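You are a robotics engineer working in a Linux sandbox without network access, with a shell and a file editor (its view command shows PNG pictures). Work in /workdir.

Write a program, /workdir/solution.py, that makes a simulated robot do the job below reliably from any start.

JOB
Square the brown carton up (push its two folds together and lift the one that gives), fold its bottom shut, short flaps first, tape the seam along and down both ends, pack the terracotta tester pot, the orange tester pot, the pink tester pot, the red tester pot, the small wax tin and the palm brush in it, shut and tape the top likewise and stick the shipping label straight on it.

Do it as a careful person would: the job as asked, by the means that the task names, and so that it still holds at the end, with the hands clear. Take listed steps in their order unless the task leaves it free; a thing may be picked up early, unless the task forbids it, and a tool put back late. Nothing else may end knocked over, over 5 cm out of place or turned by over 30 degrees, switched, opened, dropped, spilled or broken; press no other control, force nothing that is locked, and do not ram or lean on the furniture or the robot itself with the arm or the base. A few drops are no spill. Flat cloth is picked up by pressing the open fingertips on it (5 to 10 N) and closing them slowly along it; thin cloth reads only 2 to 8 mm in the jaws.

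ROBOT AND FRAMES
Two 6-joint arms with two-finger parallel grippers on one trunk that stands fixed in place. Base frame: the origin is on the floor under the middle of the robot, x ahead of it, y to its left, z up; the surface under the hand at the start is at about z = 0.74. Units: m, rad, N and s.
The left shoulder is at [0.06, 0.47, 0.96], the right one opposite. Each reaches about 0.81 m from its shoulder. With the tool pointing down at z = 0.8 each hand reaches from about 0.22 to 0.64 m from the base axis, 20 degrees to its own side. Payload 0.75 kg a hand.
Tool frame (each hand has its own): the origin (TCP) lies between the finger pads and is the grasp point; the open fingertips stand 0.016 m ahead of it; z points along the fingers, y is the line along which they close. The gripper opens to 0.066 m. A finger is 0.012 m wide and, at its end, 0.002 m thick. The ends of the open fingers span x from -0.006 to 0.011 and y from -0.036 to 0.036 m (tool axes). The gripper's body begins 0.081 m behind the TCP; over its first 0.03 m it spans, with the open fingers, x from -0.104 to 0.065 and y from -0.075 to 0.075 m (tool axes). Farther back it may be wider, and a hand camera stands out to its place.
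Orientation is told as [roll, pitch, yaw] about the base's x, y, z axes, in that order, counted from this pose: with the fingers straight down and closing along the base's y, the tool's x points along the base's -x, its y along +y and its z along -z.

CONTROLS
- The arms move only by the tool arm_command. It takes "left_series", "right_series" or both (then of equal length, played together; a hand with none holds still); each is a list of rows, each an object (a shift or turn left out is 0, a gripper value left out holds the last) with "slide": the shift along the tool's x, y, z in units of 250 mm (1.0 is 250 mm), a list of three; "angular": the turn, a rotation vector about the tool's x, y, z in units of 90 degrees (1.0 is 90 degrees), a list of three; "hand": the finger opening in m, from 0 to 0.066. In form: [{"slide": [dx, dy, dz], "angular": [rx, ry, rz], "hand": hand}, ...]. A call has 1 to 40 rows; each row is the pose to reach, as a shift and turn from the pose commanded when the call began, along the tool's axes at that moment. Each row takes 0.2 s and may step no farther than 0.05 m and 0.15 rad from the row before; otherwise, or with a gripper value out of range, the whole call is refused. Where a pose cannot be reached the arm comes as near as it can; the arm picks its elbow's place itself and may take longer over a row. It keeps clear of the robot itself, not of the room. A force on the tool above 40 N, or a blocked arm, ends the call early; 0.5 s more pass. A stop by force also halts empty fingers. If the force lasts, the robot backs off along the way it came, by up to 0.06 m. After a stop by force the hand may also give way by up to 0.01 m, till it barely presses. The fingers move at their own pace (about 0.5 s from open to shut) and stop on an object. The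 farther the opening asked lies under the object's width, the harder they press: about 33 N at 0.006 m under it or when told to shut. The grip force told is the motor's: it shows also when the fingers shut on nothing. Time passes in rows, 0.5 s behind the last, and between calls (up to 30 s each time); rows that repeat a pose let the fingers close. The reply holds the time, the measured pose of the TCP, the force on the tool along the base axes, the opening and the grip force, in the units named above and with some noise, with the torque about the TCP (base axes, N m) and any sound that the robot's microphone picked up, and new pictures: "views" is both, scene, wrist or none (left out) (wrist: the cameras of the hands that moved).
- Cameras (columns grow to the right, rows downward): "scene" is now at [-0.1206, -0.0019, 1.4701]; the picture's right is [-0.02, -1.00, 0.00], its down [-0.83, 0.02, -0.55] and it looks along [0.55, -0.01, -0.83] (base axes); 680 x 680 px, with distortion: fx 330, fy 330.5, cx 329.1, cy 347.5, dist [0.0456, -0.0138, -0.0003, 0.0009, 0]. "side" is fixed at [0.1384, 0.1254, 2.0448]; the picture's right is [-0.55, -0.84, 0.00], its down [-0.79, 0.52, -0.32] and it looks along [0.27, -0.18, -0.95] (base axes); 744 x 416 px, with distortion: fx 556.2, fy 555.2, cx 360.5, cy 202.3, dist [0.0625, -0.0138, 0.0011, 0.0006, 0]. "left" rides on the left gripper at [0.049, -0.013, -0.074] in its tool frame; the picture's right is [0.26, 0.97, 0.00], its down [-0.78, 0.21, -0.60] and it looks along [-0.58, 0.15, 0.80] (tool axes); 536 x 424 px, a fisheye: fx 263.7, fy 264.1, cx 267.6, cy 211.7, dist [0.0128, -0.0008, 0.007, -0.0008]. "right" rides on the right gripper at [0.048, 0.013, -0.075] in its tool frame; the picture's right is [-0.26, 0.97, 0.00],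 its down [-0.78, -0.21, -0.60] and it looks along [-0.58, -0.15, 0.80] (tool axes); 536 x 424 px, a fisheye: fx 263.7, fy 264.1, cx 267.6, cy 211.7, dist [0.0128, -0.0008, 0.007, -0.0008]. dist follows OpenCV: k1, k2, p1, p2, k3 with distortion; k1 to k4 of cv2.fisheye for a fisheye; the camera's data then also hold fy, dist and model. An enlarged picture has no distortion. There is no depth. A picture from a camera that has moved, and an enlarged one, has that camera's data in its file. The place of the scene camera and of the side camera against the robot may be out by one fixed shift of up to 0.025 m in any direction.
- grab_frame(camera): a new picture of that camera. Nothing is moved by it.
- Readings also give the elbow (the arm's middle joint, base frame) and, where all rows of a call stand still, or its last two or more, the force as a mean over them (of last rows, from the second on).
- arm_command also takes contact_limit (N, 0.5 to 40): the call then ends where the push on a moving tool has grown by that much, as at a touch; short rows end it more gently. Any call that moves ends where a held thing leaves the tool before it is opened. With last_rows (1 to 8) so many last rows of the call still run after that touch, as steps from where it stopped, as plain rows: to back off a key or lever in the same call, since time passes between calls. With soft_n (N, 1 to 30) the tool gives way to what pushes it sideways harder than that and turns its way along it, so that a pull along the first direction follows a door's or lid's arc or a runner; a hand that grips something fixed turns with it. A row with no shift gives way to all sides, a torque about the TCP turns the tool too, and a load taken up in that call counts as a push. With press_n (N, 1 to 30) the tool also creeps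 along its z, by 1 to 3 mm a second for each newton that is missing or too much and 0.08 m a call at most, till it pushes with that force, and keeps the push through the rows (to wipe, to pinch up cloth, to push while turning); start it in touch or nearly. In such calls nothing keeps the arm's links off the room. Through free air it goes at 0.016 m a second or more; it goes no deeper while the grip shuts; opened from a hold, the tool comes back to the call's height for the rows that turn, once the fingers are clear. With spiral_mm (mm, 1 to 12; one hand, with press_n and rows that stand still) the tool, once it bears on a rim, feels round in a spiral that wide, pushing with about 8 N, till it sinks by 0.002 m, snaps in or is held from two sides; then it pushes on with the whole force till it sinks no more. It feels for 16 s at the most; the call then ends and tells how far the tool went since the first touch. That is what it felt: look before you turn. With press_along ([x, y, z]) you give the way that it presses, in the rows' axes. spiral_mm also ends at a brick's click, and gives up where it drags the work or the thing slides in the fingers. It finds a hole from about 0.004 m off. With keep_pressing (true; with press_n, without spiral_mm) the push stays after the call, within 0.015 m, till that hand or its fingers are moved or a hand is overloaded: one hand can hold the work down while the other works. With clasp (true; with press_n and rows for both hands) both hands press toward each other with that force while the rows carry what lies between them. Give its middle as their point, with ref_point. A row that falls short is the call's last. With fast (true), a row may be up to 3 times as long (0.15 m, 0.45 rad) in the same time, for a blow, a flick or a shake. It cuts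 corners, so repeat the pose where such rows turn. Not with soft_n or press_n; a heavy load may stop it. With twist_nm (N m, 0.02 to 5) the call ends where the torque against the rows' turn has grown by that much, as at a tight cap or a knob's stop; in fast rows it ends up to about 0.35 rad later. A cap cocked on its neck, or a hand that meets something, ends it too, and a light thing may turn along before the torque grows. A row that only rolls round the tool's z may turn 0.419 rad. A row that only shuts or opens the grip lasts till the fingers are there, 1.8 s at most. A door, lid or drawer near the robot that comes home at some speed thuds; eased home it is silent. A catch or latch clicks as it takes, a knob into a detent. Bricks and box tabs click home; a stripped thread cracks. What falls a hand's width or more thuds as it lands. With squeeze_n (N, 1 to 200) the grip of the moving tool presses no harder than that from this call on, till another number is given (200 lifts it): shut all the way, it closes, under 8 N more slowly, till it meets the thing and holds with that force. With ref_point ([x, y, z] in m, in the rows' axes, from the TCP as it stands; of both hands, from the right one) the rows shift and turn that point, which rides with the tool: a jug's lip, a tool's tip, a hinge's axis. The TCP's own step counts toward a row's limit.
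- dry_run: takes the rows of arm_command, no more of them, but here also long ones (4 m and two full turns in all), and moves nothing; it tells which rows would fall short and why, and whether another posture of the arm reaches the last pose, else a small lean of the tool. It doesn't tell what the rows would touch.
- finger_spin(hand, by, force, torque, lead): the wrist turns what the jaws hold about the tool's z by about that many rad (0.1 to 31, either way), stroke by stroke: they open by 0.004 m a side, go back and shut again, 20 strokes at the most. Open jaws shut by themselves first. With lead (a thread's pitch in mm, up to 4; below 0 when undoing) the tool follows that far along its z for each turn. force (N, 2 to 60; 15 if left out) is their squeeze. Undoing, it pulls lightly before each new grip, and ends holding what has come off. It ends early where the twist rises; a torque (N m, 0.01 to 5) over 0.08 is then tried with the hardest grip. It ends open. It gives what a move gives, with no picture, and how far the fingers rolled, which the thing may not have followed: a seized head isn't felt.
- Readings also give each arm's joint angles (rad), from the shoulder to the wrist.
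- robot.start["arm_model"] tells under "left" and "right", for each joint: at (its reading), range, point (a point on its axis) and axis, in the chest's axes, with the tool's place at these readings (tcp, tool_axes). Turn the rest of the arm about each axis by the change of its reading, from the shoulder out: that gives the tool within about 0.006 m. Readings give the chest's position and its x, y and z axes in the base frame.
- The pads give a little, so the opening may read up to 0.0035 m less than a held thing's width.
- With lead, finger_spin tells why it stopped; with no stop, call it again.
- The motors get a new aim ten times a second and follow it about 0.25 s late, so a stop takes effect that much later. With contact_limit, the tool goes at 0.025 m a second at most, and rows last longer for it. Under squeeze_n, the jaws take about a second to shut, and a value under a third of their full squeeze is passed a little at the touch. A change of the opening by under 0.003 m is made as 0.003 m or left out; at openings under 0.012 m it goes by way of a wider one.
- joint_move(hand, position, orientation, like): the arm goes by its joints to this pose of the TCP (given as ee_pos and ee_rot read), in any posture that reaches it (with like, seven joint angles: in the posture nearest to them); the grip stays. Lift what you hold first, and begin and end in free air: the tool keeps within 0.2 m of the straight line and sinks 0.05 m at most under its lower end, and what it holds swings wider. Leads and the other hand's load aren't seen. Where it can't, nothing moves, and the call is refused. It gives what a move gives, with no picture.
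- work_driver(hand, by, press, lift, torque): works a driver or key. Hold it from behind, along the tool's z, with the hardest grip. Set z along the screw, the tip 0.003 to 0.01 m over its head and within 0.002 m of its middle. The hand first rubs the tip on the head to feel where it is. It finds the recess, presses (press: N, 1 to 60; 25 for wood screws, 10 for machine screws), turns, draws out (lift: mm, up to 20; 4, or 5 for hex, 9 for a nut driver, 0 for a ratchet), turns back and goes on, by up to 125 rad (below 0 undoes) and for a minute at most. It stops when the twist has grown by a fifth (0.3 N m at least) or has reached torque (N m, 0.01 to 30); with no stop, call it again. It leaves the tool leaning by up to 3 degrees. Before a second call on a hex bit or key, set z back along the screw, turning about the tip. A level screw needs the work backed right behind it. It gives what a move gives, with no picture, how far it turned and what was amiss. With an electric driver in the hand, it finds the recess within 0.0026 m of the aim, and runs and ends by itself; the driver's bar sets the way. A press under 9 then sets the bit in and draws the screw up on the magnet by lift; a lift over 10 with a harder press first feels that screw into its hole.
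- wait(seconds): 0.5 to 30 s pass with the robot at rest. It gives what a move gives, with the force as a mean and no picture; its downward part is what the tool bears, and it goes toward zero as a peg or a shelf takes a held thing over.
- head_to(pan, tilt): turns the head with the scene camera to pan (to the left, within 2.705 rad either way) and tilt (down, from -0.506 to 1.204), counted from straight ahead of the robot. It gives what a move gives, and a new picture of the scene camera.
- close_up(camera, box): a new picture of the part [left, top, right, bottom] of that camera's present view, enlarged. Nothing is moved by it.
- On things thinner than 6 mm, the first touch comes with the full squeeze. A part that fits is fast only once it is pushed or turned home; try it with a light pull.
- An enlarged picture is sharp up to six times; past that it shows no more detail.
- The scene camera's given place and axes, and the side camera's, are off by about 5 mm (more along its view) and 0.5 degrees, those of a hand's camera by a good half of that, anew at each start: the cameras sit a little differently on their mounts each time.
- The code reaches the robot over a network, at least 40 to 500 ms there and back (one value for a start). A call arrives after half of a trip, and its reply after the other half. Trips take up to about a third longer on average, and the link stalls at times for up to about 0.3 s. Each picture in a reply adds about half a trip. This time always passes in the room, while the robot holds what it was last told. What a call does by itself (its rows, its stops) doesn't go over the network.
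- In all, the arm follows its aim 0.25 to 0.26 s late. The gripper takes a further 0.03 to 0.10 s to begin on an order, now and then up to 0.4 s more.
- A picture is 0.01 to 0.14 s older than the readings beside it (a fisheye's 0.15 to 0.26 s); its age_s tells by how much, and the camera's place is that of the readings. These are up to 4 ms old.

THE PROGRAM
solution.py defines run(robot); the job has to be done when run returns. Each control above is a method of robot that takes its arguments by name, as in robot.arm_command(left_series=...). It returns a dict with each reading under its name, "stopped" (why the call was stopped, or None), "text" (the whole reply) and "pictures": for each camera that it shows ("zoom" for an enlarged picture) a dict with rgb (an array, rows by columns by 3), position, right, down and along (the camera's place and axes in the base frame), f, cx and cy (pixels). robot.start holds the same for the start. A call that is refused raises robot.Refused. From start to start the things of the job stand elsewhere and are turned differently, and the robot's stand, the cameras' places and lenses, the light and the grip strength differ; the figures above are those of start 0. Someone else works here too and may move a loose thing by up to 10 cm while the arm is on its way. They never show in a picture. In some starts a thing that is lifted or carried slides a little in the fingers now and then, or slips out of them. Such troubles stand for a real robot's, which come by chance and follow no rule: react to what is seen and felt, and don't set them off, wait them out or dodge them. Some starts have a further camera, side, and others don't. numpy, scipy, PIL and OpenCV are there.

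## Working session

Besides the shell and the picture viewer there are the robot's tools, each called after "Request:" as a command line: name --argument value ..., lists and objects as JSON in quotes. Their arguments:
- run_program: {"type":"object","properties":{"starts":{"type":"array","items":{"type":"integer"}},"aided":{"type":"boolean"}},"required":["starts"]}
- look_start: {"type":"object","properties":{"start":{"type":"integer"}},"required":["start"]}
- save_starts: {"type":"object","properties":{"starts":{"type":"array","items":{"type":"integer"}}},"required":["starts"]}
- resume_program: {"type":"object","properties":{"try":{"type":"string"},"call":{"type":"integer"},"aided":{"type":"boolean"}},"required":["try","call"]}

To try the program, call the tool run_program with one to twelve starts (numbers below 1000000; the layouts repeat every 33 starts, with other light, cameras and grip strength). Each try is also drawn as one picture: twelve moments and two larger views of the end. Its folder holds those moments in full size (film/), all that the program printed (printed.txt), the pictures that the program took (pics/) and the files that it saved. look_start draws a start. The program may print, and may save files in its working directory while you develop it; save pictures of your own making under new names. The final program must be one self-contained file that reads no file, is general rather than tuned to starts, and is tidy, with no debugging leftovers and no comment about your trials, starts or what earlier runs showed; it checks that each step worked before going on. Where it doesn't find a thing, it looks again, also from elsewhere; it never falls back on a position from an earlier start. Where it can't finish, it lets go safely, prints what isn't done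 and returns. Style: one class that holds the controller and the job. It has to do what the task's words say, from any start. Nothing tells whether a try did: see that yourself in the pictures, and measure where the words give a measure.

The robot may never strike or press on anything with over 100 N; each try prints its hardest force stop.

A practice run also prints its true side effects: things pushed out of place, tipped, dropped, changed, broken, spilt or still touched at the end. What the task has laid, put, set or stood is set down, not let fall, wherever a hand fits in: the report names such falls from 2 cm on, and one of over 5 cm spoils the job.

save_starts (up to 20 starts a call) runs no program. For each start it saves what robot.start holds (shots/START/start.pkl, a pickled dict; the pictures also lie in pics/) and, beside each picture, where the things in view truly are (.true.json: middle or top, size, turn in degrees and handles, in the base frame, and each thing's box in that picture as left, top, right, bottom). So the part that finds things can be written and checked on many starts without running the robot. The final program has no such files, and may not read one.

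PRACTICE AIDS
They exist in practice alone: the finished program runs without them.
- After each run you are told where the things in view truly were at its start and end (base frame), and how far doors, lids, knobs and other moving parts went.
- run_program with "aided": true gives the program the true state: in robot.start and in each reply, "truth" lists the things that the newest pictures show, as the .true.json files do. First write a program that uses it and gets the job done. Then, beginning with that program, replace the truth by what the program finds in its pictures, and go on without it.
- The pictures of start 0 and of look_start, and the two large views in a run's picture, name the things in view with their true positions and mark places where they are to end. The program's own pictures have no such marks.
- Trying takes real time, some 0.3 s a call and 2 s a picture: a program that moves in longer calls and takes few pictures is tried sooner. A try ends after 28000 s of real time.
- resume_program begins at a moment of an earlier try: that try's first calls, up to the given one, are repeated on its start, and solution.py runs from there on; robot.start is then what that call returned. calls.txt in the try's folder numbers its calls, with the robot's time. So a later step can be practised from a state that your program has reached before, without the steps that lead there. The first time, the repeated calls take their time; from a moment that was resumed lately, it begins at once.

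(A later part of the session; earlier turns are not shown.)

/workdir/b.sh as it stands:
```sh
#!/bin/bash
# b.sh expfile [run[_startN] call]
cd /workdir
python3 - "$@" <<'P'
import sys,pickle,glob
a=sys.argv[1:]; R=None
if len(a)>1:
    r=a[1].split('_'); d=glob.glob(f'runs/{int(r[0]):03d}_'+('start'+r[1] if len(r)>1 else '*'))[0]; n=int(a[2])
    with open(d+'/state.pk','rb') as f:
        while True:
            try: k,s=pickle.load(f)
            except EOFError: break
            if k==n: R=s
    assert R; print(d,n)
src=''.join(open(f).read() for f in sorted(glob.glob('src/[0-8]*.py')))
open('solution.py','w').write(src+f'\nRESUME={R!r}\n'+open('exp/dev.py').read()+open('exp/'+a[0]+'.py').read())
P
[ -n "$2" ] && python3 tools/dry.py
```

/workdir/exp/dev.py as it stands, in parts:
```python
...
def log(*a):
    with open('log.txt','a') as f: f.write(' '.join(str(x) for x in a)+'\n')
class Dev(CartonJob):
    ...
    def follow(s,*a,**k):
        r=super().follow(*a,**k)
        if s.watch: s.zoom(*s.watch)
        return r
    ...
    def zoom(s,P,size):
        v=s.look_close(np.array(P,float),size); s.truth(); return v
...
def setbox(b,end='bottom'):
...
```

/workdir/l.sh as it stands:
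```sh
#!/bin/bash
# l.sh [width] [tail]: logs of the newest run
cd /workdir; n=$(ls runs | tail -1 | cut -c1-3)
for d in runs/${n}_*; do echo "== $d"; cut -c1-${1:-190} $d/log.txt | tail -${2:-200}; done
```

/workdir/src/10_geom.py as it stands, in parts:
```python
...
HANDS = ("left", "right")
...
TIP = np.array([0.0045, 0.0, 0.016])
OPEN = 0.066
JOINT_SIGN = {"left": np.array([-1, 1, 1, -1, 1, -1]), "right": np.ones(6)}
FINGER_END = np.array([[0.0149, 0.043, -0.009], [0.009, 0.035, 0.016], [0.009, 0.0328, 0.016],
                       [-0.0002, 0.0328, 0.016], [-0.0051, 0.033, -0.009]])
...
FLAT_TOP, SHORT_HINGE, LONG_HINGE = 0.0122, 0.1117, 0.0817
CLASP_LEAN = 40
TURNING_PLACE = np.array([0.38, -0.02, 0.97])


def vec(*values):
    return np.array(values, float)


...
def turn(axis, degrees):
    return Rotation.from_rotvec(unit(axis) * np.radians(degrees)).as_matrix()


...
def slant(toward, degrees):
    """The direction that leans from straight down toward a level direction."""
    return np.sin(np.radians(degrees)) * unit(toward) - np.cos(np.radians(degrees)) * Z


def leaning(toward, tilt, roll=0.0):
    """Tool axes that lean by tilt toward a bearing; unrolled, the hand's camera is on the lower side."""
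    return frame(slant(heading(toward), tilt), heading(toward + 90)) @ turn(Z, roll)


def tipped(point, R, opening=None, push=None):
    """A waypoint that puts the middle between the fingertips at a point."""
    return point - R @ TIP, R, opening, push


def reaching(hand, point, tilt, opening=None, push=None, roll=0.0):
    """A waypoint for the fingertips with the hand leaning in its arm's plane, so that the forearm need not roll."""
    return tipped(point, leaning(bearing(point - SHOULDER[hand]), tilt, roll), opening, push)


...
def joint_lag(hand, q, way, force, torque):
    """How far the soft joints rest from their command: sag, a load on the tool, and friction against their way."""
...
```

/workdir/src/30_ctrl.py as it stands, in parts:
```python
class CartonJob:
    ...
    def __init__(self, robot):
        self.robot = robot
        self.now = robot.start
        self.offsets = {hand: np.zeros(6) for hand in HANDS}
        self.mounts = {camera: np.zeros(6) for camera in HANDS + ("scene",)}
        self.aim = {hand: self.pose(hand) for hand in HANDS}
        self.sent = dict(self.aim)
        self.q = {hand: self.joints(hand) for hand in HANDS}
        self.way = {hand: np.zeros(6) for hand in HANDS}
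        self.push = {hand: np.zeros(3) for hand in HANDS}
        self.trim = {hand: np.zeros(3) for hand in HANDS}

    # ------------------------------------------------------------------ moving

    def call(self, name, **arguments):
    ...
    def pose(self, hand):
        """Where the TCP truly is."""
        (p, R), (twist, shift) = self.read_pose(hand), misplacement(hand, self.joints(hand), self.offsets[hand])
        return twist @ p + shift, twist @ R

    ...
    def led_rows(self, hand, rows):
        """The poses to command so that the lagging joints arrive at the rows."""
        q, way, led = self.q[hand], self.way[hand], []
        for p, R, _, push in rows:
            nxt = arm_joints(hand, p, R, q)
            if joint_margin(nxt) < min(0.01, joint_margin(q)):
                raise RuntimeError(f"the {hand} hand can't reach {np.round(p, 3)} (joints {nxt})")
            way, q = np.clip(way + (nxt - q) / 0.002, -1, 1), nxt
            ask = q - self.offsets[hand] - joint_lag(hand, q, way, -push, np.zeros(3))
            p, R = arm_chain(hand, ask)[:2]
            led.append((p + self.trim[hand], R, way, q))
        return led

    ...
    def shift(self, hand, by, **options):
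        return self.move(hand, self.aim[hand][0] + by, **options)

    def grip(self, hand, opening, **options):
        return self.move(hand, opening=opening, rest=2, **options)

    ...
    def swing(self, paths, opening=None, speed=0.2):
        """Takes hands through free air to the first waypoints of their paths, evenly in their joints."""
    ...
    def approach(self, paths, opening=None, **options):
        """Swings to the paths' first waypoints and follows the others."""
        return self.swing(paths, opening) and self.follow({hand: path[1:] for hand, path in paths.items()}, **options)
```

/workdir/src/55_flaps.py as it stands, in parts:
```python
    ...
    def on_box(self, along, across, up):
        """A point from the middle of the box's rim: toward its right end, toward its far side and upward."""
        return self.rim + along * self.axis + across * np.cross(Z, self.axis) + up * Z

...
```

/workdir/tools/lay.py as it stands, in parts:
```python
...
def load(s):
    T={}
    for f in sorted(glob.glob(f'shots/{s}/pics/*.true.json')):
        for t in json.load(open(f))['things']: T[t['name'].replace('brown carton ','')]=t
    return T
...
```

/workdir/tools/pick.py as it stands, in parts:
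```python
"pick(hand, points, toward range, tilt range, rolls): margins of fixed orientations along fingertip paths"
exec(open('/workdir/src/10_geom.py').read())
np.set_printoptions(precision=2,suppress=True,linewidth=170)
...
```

View /workdir/tmp/m0.png

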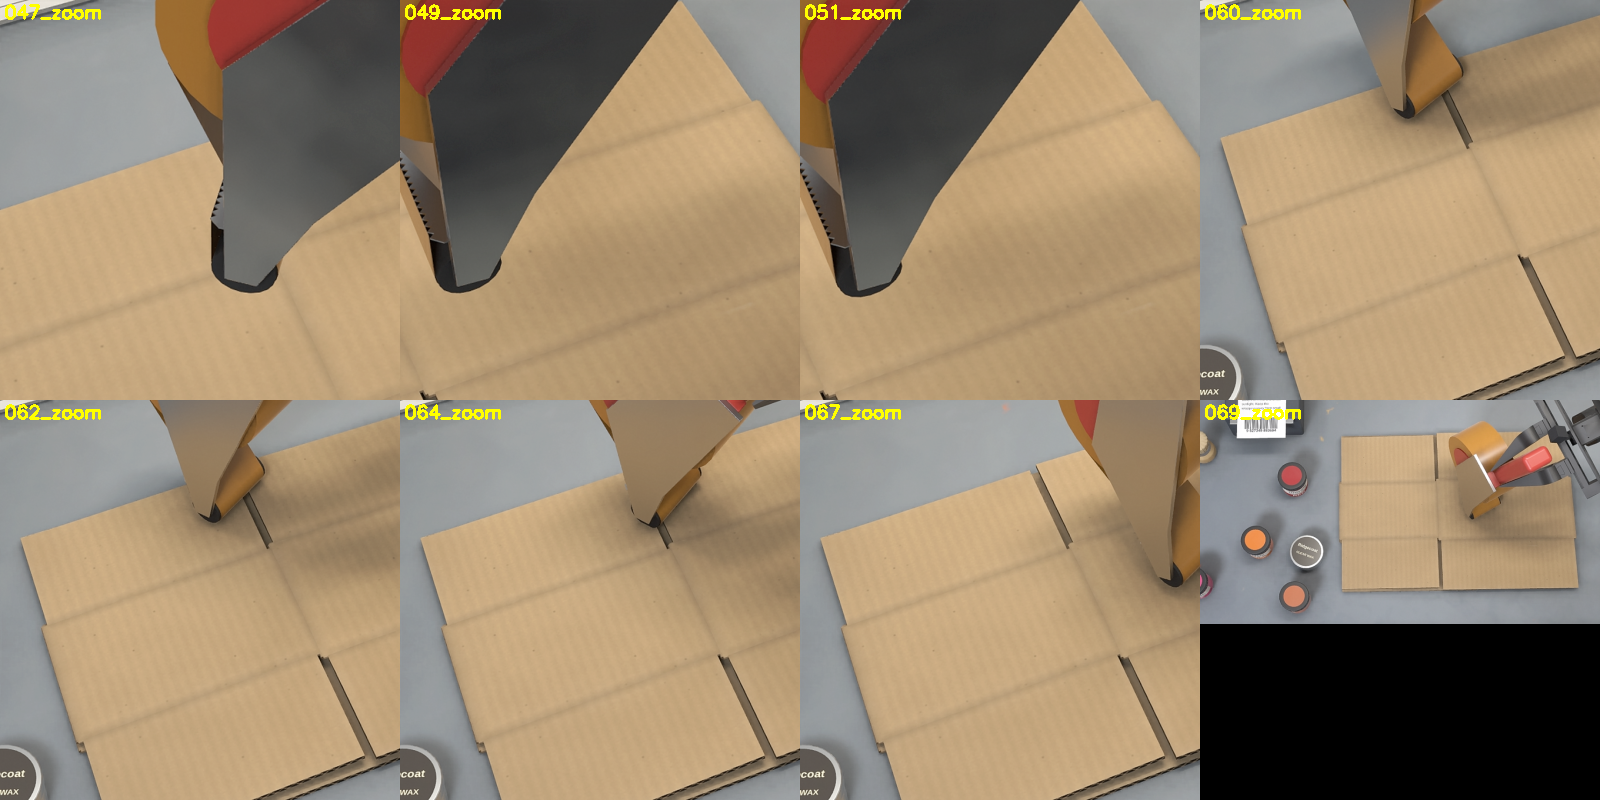

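View /workdir/tmp/m.png

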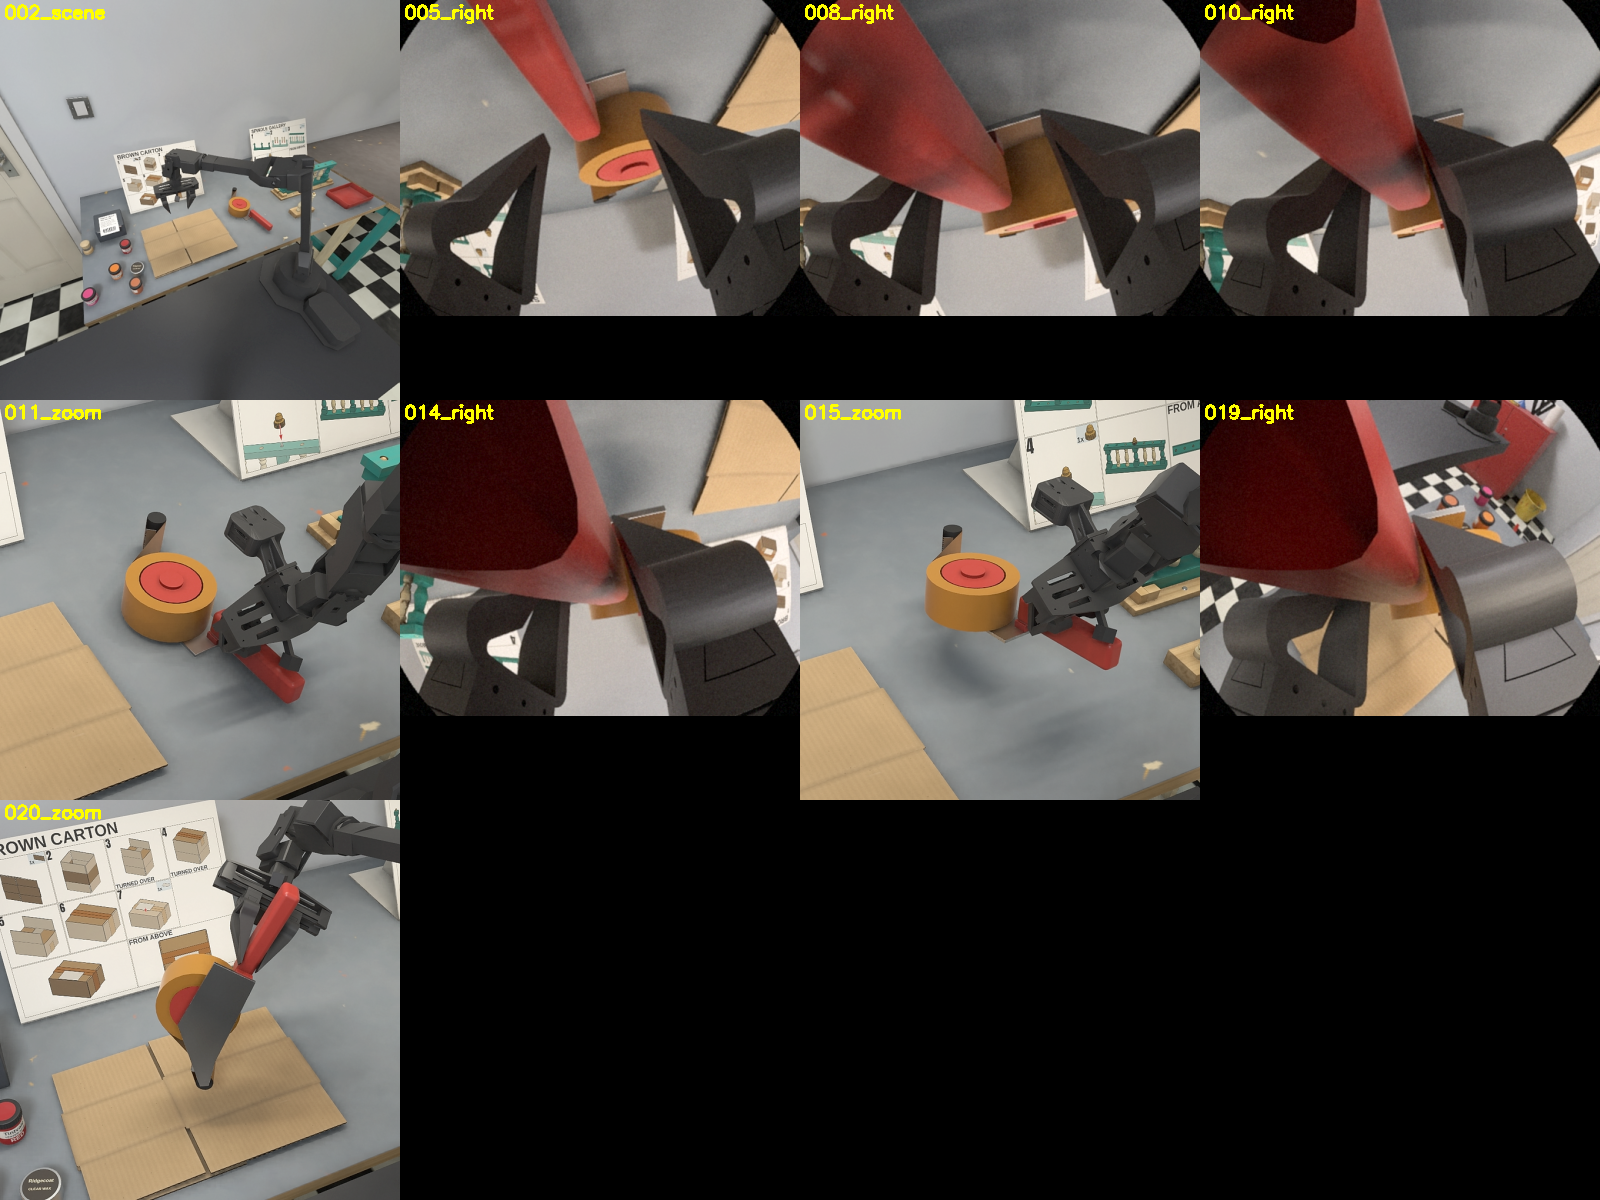

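```bash
cd /workdir && python3 tools/m.py 4 -c 4 -s 450
```

```text
runs/004_start11 12
```

View /workdir/tmp/m.png

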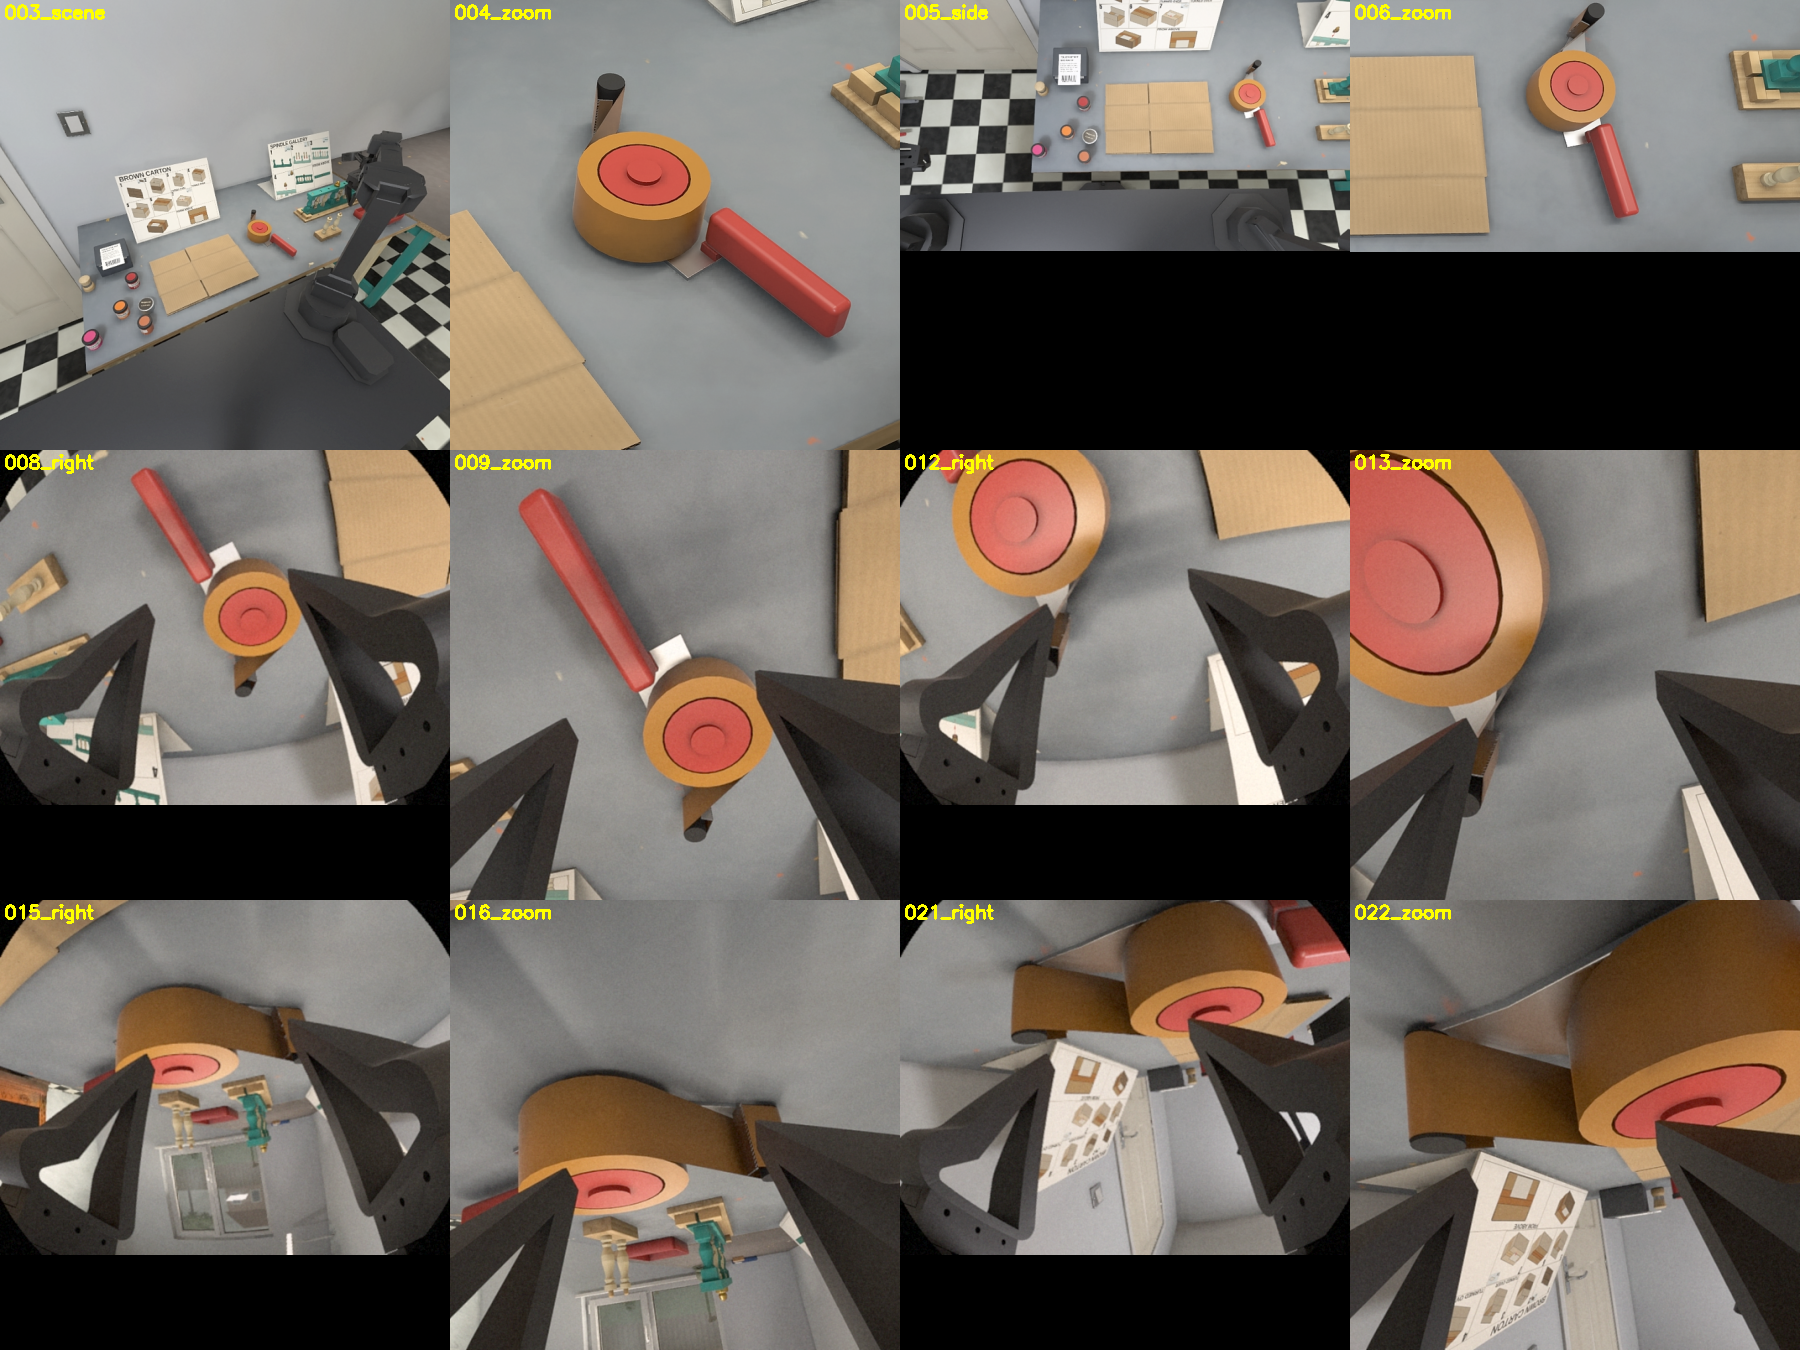

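```bash
cd /workdir && python3 - <<'P'
import re
s=open('src/30_ctrl.py').read()
s=s.replace('''        self.trim = {hand: np.zeros(3) for hand in HANDS}

''','''        self.trim = {hand: np.zeros(3) for hand in HANDS}
        self.load = dict.fromkeys(HANDS, EMPTY)

''',1)
s=s.replace('''        q, way, led = self.q[hand], self.way[hand], []
''','''        q, way, led = self.q[hand], self.way[hand], []
        weight, centre, contact = self.load[hand]
''')
s=s.replace('''            ask = q - self.offsets[hand] - joint_lag(hand, q, way, -push, np.zeros(3))
''','''            torque = np.cross(R @ (centre - TIP), -weight * Z) + np.cross(R @ (contact - TIP), -push)
            ask = q - self.offsets[hand] - joint_lag(hand, q, way, -push - weight * Z, torque)
''')
open('src/30_ctrl.py','w').write(s)
s=open('src/10_geom.py').read()
s=s.replace('''OPEN = 0.066
''','''OPEN = 0.066
EMPTY = (0.0, TIP, TIP)
''',1)
s=s.replace('''CLASP_LEAN = 40
''','''CLASP_LEAN = 40

# The tape gun, in its own axes: from the middle of its roller, x toward its nose, z up as it lies.
GUN_LEVEL, GUN_WEIGHT, ROLLER = 0.768, 5.5, 0.012
GUN_ROLL, GUN_CENTRE, GUN_GRIP = np.array([[-0.104, 0.06, 0.0], [-0.12, 0.05, 0.0], [-0.182, 0.039, -0.018]])
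''',1)
open('src/10_geom.py','w').write(s)
P
cat > src/60_tape.py <<'E'

    # ------------------------------------------------------------------ taping

    def hold_seam(self):
        """The left hand takes the shut flaps over from the right one."""
        self.follow({"left": [reaching("left", self.on_box(-0.13, 0, 0.04), 58, 0.05),
                              reaching("left", self.on_box(-0.085, 0, 0.012), 52, 0.05)]}, speed=0.08)
        self.follow({"left": [reaching("left", self.on_box(-0.085, 0, 0.003), 52, 0.05, -12 * Z)]}, speed=0.03)
        self.follow({"right": [(self.aim["right"][0] + 0.02 * Z + 0.01 * self.axis, None, None, 0),
                               (self.aim["right"][0] + 0.08 * Z + 0.1 * self.axis, None)]})

    def take_gun(self):
        roller, G = self.gun
        R = G @ leaning(0, 30)
        tips = roller + G @ GUN_GRIP
        self.approach({"right": [tipped(tips + 0.14 * Z, R), tipped(tips + 0.02 * Z - 0.04 * R[:, 2], R, 0.05)]}, 0.05)
        self.follow({"right": [tipped(tips, R)]}, speed=0.06)
        self.grip("right", 0.0)
        R = leaning(0, 38)
        self.in_hand = (GUN_GRIP - R @ TIP, R)
        self.load["right"] = (GUN_WEIGHT, R.T @ (GUN_CENTRE - self.in_hand[0]), -R.T @ self.in_hand[0])
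        self.shift("right", 0.16 * Z, speed=0.08)

    def gun_at(self, along, up, lean, push=None, across=0.0):
        """A waypoint that has the roller beside the seam's line and the handle leaning toward the box's right end."""
        nose = slant(-self.axis, lean)
        G = np.stack([nose, np.cross(np.cross(self.axis, Z), nose), np.cross(self.axis, Z)], axis=1)
        return self.on_box(along, across, up) + G @ self.in_hand[0], G @ self.in_hand[1], None, push
E
cat >> exp/dev.py <<'E'
def truegun(b,c=(0.515,-0.417),yaw=10):
    t=b.T.get('red tape gun')
    if t: c,yaw=t['centre'],t['yaw']
    G=turn(Z,yaw); b.gun=(vec(c[0],c[1],GUN_LEVEL)+G@(vec(.0355,.01,0)-GUN_ROLL),G)
def roller(b):
    p,R=b.pose('right'); G=R@b.in_hand[1].T; r=p-G@b.in_hand[0]
    A=np.array([b.axis,np.cross(Z,b.axis),Z]); t=b.T.get('red tape gun')
    log('    roller',np.round(A@(r-b.rim)*1000),'gun centre model',r+G@(GUN_ROLL-vec(.0355,.01,0)),'true',t and t['centre'],'F',np.round(A@b.now['right_force'],1),'M',np.round(A@b.now['right_moment'],2))
E
cat > exp/e36.py <<'E'
def script(b):
    b.watch=(vec(.40,-.22,.92),.5); self=b
    b.zoom(*b.watch); setbox(b)
    b.hold_seam(); b.zoom(vec(.45,-.4,.8),.4); truegun(b); b.watch=(vec(.45,-.4,.85),.5)
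    b.take_gun(); roller(b)
    b.watch=(vec(.42,-.28,.95),.45)
    b.swing({'right':[b.gun_at(.19,.02,20),b.gun_at(.13,-.05,20),b.gun_at(0,.02,0),b.gun_at(-.05,.02,-20)]}); roller(b); setbox(b)
    b.follow({'right':[b.gun_at(.15,-.05,20)]}); roller(b)
E
./b.sh e36 50 102; cat tools/dry.py | head -60
```

```text
runs/050_start22 102
DRY t=0 Traceback (most recent call last):
  File "solution.py", line 870, in run
  File "solution.py", line 926, in script
  File "solution.py", line 791, in hold_seam
  File "solution.py", line 826, in follow
  File "solution.py", line 508, in follow
  File "solution.py", line 848, in play
  File "solution.py", line 481, in play
  File "solution.py", line 467, in led_rows
TypeError: cannot unpack non-iterable float object

"""kinematic dry run of solution.py (resume state inside) to catch reach errors and bugs"""
import body,os,sys,pickle,numpy as np
os.makedirs('/workdir/tmp/dry',exist_ok=True); os.chdir('/workdir/tmp/dry')
for f in os.listdir('.'): os.remove(f)
G={}; exec(compile(open('/workdir/solution.py').read(),'solution.py','exec'),G)
Rot=G['Rotation']; st=pickle.loads(G['RESUME'])
class Mock:
    class Refused(Exception): pass
    def __init__(s):
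        s.P=dict(st['sent']); s.q=st.get('q') or {h:G['postures'](h,*s.P[h])[0] for h in s.P}; s.q=dict(s.q); s.o={'left':.066,'right':.066}; s.t=0; s.n=st['n']; s.start=s.reply()
    def reply(s):
        r=dict(stopped=None,text='',time_s=s.t,pictures={})
        for h,(p,R) in s.P.items():
            q=s.q[h]
            if q is None: q=np.zeros(6); print('DRY: no ik',h,p)
            q=q+G['joint_lag'](h,q,np.zeros(6),np.zeros(3),np.zeros(3)); p,R=G['arm_chain'](h,q)[:2]
            r.update({h+'_ee_pos':list(p),h+'_ee_rot':list(Rot.from_matrix(R@G['TOOL_DOWN']).as_euler('xyz')),h+'_joint angles':list(np.insert(q*G['JOINT_SIGN'][h],2,0)),
                h+'_force':[0,0,0],h+'_moment':[0,0,0],h+'_opening':s.o[h],h+'_grasp_force':0})
        return r
    def arm_command(s,**a):
        s.n+=1; P0=dict(s.P); n=max(len(a.get(h+'_series') or []) for h in s.P); assert n<=40; worst=1; step=0
        for k in range(n):
            for h in s.P:
                rows=a.get(h+'_series')
                if not rows: continue
                r=rows[k]; p0,R0=P0[h]; last=s.P[h]
                p=p0+R0@np.array(r['slide'])*.25; R=R0@Rot.from_rotvec(np.array(r['angular'])*np.pi/2).as_matrix()
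                if np.linalg.norm(p-last[0])>0.05 or np.linalg.norm(G['rotvec'](last[1].T@R))>0.15: print('DRY: step too long',h,p)
                q=G['arm_joints'](h,p,R,s.q[h])
                if q is not None: step=max(step,np.abs(q-s.q[h]).max()); s.q[h]=q
                s.P[h]=(p,R); s.o[h]=r.get('hand',s.o[h])
            if np.linalg.norm(s.P['left'][0]-s.P['right'][0])<.35: 
                A,B=[body.hand_points(*s.P[h],s.o[h],1 if h=='right' else -1) for h in s.P]; d,i=body.cKDTree(A).query(B); j=d.argmin()
                if d[j]<worst: worst=d[j]; who=[(h,np.round((x-s.P[h][0])@s.P[h][1]*1000).astype(int).tolist()) for h,x in zip(s.P,(A[i[j]],B[j]))]
        if worst<.03: print(f'DRY #{s.n}: hands {worst*1000:.0f} mm apart',who)
        if step>.25: print(f'DRY #{s.n}: joint step {step:.2f}')
        s.t+=n*.2+.7; return s.reply()
    def joint_move(s,**a): s.n+=1; return s.reply()
    def wait(s,seconds): s.n+=1; s.t+=seconds; return s.reply()
    def pic(s,name):
        s.n+=1; r=s.reply(); r['pictures']={name:dict(st['lens'],rgb=np.zeros((680,680,3),np.uint8))}; return r
    def close_up(s,**a): return s.pic('zoom')
    def grab_frame(s,camera): return s.pic(camera)
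    def head_to(s,**a): return s.pic('scene')
G['DRY']=True
m=Mock(); G['run'](m)
L=open('log.txt').read() if os.path.exists('log.txt') else ''
print('DRY t=%.0f'%m.t, L[L.index('Traceback'):][-500:] if 'Traceback' in L else ('ok' if 'Error' not in L else L[-400:]))
```

```bash
cd /workdir && sed -i 's/self\.load\b/self.carried/g' src/*.py && ./b.sh e36 50 102
```

```text
runs/050_start22 102
DRY #104: hands 29 mm apart [('left', [-12, 25, -14]), ('right', [64, 27, -68])]
DRY #104: joint step 1.29
DRY #113: joint step 0.34
DRY #115: joint step 0.45
DRY #119: joint step 0.76
DRY t=31 ok
```

```bash
cd /workdir && python3 - <<'P'
s=open('src/60_tape.py').read()
s=s.replace('''        self.follow({"left": [reaching("left", self.on_box(-0.13, 0, 0.04), 58, 0.05),
''','''        self.follow({"left": [reaching("left", self.on_box(-0.15, 0, 0.04), 80, 0.05),
                              reaching("left", self.on_box(-0.13, 0, 0.04), 58, 0.05),
''')
open('src/60_tape.py','w').write(s)
P
./b.sh e36 50 102; cat tools/dj.py; python3 tools/dj.py r; python3 tools/dj.py l | head -5
```

```text
runs/050_start22 102
DRY #104: hands 29 mm apart [('left', [-12, 25, -14]), ('right', [64, 27, -68])]
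DRY #113: joint step 0.34
DRY #115: joint step 0.45
DRY #119: joint step 0.76
DRY t=32 ok
import pickle,sys,numpy as np
np.set_printoptions(precision=2,suppress=True,linewidth=150)
with open('/workdir/tmp/dry/joints.pk','rb') as f:
    while True:
        try: r=pickle.load(f)
        except EOFError: break
        if r[1] and r[0][0] in sys.argv[1]: print(r[0],r[2])
right [ 0.61  0.2   1.39 -0.11  1.48  1.81]
right [ 0.1   0.02  2.16  0.04  0.39 -0.2 ]
right [ 0.09  0.21  2.32  0.53  0.08 -0.71]
right [ 0.11  0.43  2.23  2.23  0.06 -2.4 ]
right [ 0.11  0.43  2.23  2.23  0.06 -2.4 ]
right [ 0.11 -0.03  2.11  0.03  0.44 -0.16]
right [-0.12 -0.19  1.85  0.84  0.83  2.44]
right [ 0.01 -0.16  2.1   1.    0.59  2.24]
left [-1.07  0.44  1.56  0.01  0.22 -0.03]
left [-1.07  0.48  1.61  0.01  0.25 -0.03]
```

```bash
cd /workdir && sed -i 's/R = G @ leaning(0, 30)/R = G @ leaning(0, 20)/' src/60_tape.py && ./b.sh e36 50 102; python3 tools/dj.py r
```

```text
runs/050_start22 102
DRY #104: hands 29 mm apart [('left', [-12, 25, -14]), ('right', [64, 27, -68])]
DRY t=31 ok
right [ 0.61  0.2   1.39 -0.11  1.48  1.81]
right [ 0.11  0.09  2.01 -0.05  0.64 -0.11]
right [ 0.1   0.25  2.15 -0.01  0.36 -0.16]
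right [ 0.12  0.44  2.1   0.05  0.21 -0.22]
right [ 0.12  0.44  2.1   0.05  0.21 -0.22]
right [ 0.12  0.04  1.95 -0.05  0.69 -0.09]
right [-0.12 -0.19  1.85  0.84  0.83  2.44]
right [ 0.01 -0.16  2.1   1.    0.59  2.24]
```

Request:
resume_program --try "050_start22" --call 102 --aided true

```text
start 22: the program ran to its end; ended at 289 s after 23 calls; force stops 0; side effects: kit carton back bottom is still touched; kit carton front bottom is still touched; kit gun is still touched; picture: runs/051_start22/film.png
truly, at the start (base frame, m): brown carton middle [0.48, -0.005, 0.742], turned -90.0 degrees; terracotta tester pot middle [0.656, 0.117, 0.766], turned 44.0 degrees; brown carton inside top [0.435, -0.005, 0.823], turned -90.0 degrees; orange tester pot middle [0.316, 0.181, 0.766], turned 121.0 degrees; pink tester pot middle [0.449, 0.139, 0.766], turned -119.0 degrees; red tester pot middle [0.467, 0.268, 0.766], turned -69.0 degrees; small wax tin middle [0.548, 0.328, 0.754], turned -126.0 degrees; palm brush middle [0.35, 0.31, 0.771], turned 65.0 degrees; shipping label middle [0.64, 0.225, 0.815], turned -90.0 degrees; brown carton left bottom flap middle [0.393, 0.025, 0.748], turned to 0.0 degrees (shut 90.0, open 0.0); brown carton front bottom flap middle [0.389, -0.005, 0.742], turned to 0.0 degrees (shut 90.0, open 0.0); brown carton left wall middle [0.48, 0.025, 0.748], turned to 2.0 degrees (shut 90.0, open 0.0); brown carton back bottom flap middle [0.389, -0.165, 0.751], turned to 0.0 degrees (shut 90.0, open 0.0); brown carton back wall middle [0.48, -0.165, 0.751], turned to 178.0 degrees (shut 90.0, open 0.0); brown carton left top flap middle [0.567, 0.025, 0.748], turned to 0.0 degrees (shut 90.0, open 0.0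); brown carton front top flap middle [0.571, -0.005, 0.742], turned to 0.0 degrees (shut 90.0, open 0.0)
truly, at the end (base frame, m): brown carton middle [0.307, -0.18, 0.873], turned -69.0 degrees; terracotta tester pot middle [0.656, 0.117, 0.766], turned 44.0 degrees; brown carton inside top [0.383, -0.15, 0.918], turned -69.0 degrees; orange tester pot middle [0.316, 0.181, 0.766], turned 121.0 degrees; pink tester pot middle [0.449, 0.139, 0.766], turned -119.0 degrees; red tester pot middle [0.467, 0.268, 0.766], turned -69.0 degrees; small wax tin middle [0.548, 0.328, 0.754], turned -126.0 degrees; palm brush middle [0.35, 0.31, 0.771], turned 65.0 degrees; shipping label middle [0.64, 0.225, 0.815], turned -90.0 degrees; brown carton left bottom flap middle [0.358, -0.083, 0.918], turned to 90.0 degrees (shut 90.0, open 0.0); brown carton left wall middle [0.344, -0.046, 0.871], turned to 89.7 degrees (shut 90.0, open 0.0); red tape gun middle [0.509, -0.368, 0.993], turned 78.0 degrees; brown carton front bottom flap middle [0.344, -0.164, 0.924], turned to 90.3 degrees (shut 90.0, open 0.0); brown carton back bottom flap middle [0.421, -0.135, 0.924], turned to 90.3 degrees (shut 90.0, open 0.0); brown carton back wall middle [0.46, -0.122, 0.874], turned to 90.3 degrees (shut 90.0, open 0.0); brown carton left top flap middle [0.346, -0.048, 0.783], turned to -0.0 degrees (shut 90.0, open 0.0)
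truly, parts that move: brown carton left bottom flap turns from 90 (shut) to 0 (open) degrees: 0 at the start, 0 to 100.7 on the way, 90 at the end; brown carton front bottom flap turns from 90 (shut) to 0 (open) degrees: 0 at the start, -0.9 to 90.3 on the way, 90.3 at the end; brown carton left wall turns from 90 (shut) to 0 (open) degrees: 2 at the start, 2 to 90.4 on the way, 89.7 at the end; brown carton back bottom flap turns from 90 (shut) to 0 (open) degrees: 0 at the start, 0 to 90.3 on the way, 90.3 at the end; brown carton back wall turns from 90 (shut) to 0 (open) degrees: 178 at the start, 89.6 to 178 on the way, 90.3 at the end; brown carton left top flap turns from 90 (shut) to 0 (open) degrees: 0 at the start, 0 to 0 on the way, -0 at the end; brown carton front top flap turns from 90 (shut) to 0 (open) degrees: 0 at the start, 0 to 0 on the way, 0 at the end; brown carton right bottom flap turns from 90 (shut) to 0 (open) degrees: 0 at the start, 0 to 98.4 on the way, 90 at the end
```

```bash
cd /workdir && ./l.sh 170 45; python3 tools/m.py last -k zoom -c 5 -s 340
```

```text
== runs/051_start22
  @103 brown carton [0.312, -0.182, 0.871] y-69.0 t90 | Bb=89 Bw=90 Fb=89 Lb=90 Lw=90 Rb=90 Rw=90
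  box [ 0.388 -0.153  0.922] -68.8 moved [0. 0. 0.] n 4
#104 t=260 l tip=[ 0.358 -0.074  0.934] d=[0 0 0] dR=[0 0 0] F=[-4  7  0] o=50.3 g=0
  @105 brown carton [0.312, -0.182, 0.871] y-69.0 t90 | Bb=90 Bw=90 Fb=90 Lb=90 Lw=90 Rb=90 Rw=90
#106 t=262 l tip=[ 0.355 -0.072  0.925] d=[-3  2  0] dR=[1 0 0] F=[ 2 -4 17] o=50.3 g=0
  @107 brown carton [0.311, -0.182, 0.871] y-69.0 t90 | Bb=90 Bw=90 Fb=90 Lb=90 Lw=90 Rb=90 Rw=90
#108 t=265 r tip=[ 0.419 -0.241  1.005] d=[ 2 -2  1] dR=[1 0 0] F=[-2 -1 -5] o=65.5 g=0
  @109 brown carton [0.307, -0.18, 0.873] y-69.0 t90 | Bb=90 Bw=90 Fb=90 Lb=90 Lw=90 Rb=90 Rw=90
  @110 brown carton [0.307, -0.18, 0.873] y-69.0 t90 | Bb=90 Bw=90 Fb=90 Lb=90 Lw=90 Rb=90 Rw=90
#111 t=271 r tip=[ 0.476 -0.433  0.888] d=[ 1  3 -2] dR=[ 1  0 -1] F=[ 8  2 -2] o=49.6 g=0
  @112 brown carton [0.307, -0.18, 0.873] y-69.0 t90 | red tape gun [0.515, -0.417, 0.769] y10.0 t0 | Bb=90 Bw=90 Fb=90 Lb=90 Lt=-0 Lw=90
#113 t=272 r tip=[ 0.462 -0.434  0.806] d=[ 1  3 -2] dR=[1 0 0] F=[2 0 3] o=49.6 g=0
  @114 brown carton [0.307, -0.18, 0.873] y-69.0 t90 | red tape gun [0.515, -0.417, 0.769] y10.0 t0 | Bb=90 Bw=90 Fb=90 Lb=90 Lt=-0 Lw=90
#115 t=274 r tip=[ 0.475 -0.429  0.747] d=[ 0  6 -3] dR=[1 0 0] F=[-6 -1  3] o=49.6 g=0
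  @116 brown carton [0.307, -0.18, 0.873] y-69.0 t90 | red tape gun [0.515, -0.417, 0.769] y10.0 t0 | Bb=90 Bw=90 Fb=90 Lb=90 Lt=-0 Lw=90
#117 t=276 r tip=[ 0.476 -0.429  0.747] d=[ 1  6 -3] dR=[1 0 0] F=[-6 -1  3] o=21.9 g=33
  @118 brown carton [0.307, -0.18, 0.873] y-69.0 t90 | red tape gun [0.514, -0.404, 0.769] y10.0 t0 | Bb=90 Bw=90 Fb=90 Lb=90 Lt=-0 Lw=90
#119 t=279 r tip=[ 0.478 -0.429  0.907] d=[ 3  6 -3] dR=[ 2 -1  0] F=[  0   1 -11] o=21.7 g=33
  @120 brown carton [0.307, -0.18, 0.873] y-69.0 t90 | red tape gun [0.514, -0.405, 0.886] y11.0 t28 | Bb=90 Bw=90 Fb=90 Lb=90 Lt=-0 Lw=90
    roller [362. 153. -51.] gun centre model [ 0.522 -0.41   0.913] true [0.514, -0.405, 0.886] F [ -0.6   0.7 -11.1] M [-0.16 -0.09  0.04]
#122 t=288 r tip=[ 0.514 -0.414  1.109] d=[4 2 9] dR=[ 4 -1 -1] F=[ 9  0 -4] o=21.7 g=33
  @123 brown carton [0.307, -0.18, 0.873] y-69.0 t90 | red tape gun [0.532, -0.408, 1.063] y78.0 t104 | Bb=90 Bw=90 Fb=90 Lb=90 Lt=-0 Lw=90
    roller [180.  14.  35.] gun centre model [ 0.497 -0.413  1.065] true [0.532, -0.408, 1.063] F [ 3.3  8.  -3.7] M [-0.24 -0.28  0.05]
  box [ 0.383 -0.15   0.923] -68.8 moved [-5. -4.  1.] n 3
#124 t=289 r tip=[ 0.491 -0.375  1.039] d=[2 1 8] dR=[ 4 -1 -1] F=[ 2  0 -1] o=21.7 g=33
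  @125 brown carton [0.307, -0.18, 0.873] y-69.0 t89 | red tape gun [0.509, -0.368, 0.993] y78.0 t104 | Bb=90 Bw=90 Fb=90 Lb=90 Lt=-0 Lw=90
    roller [141.  11. -36.] gun centre model [ 0.474 -0.374  0.995] true [0.509, -0.368, 0.993] F [ 1.   2.1 -0.7] M [-0.23 -0.12  0.06]
runs/051_start22 13
```

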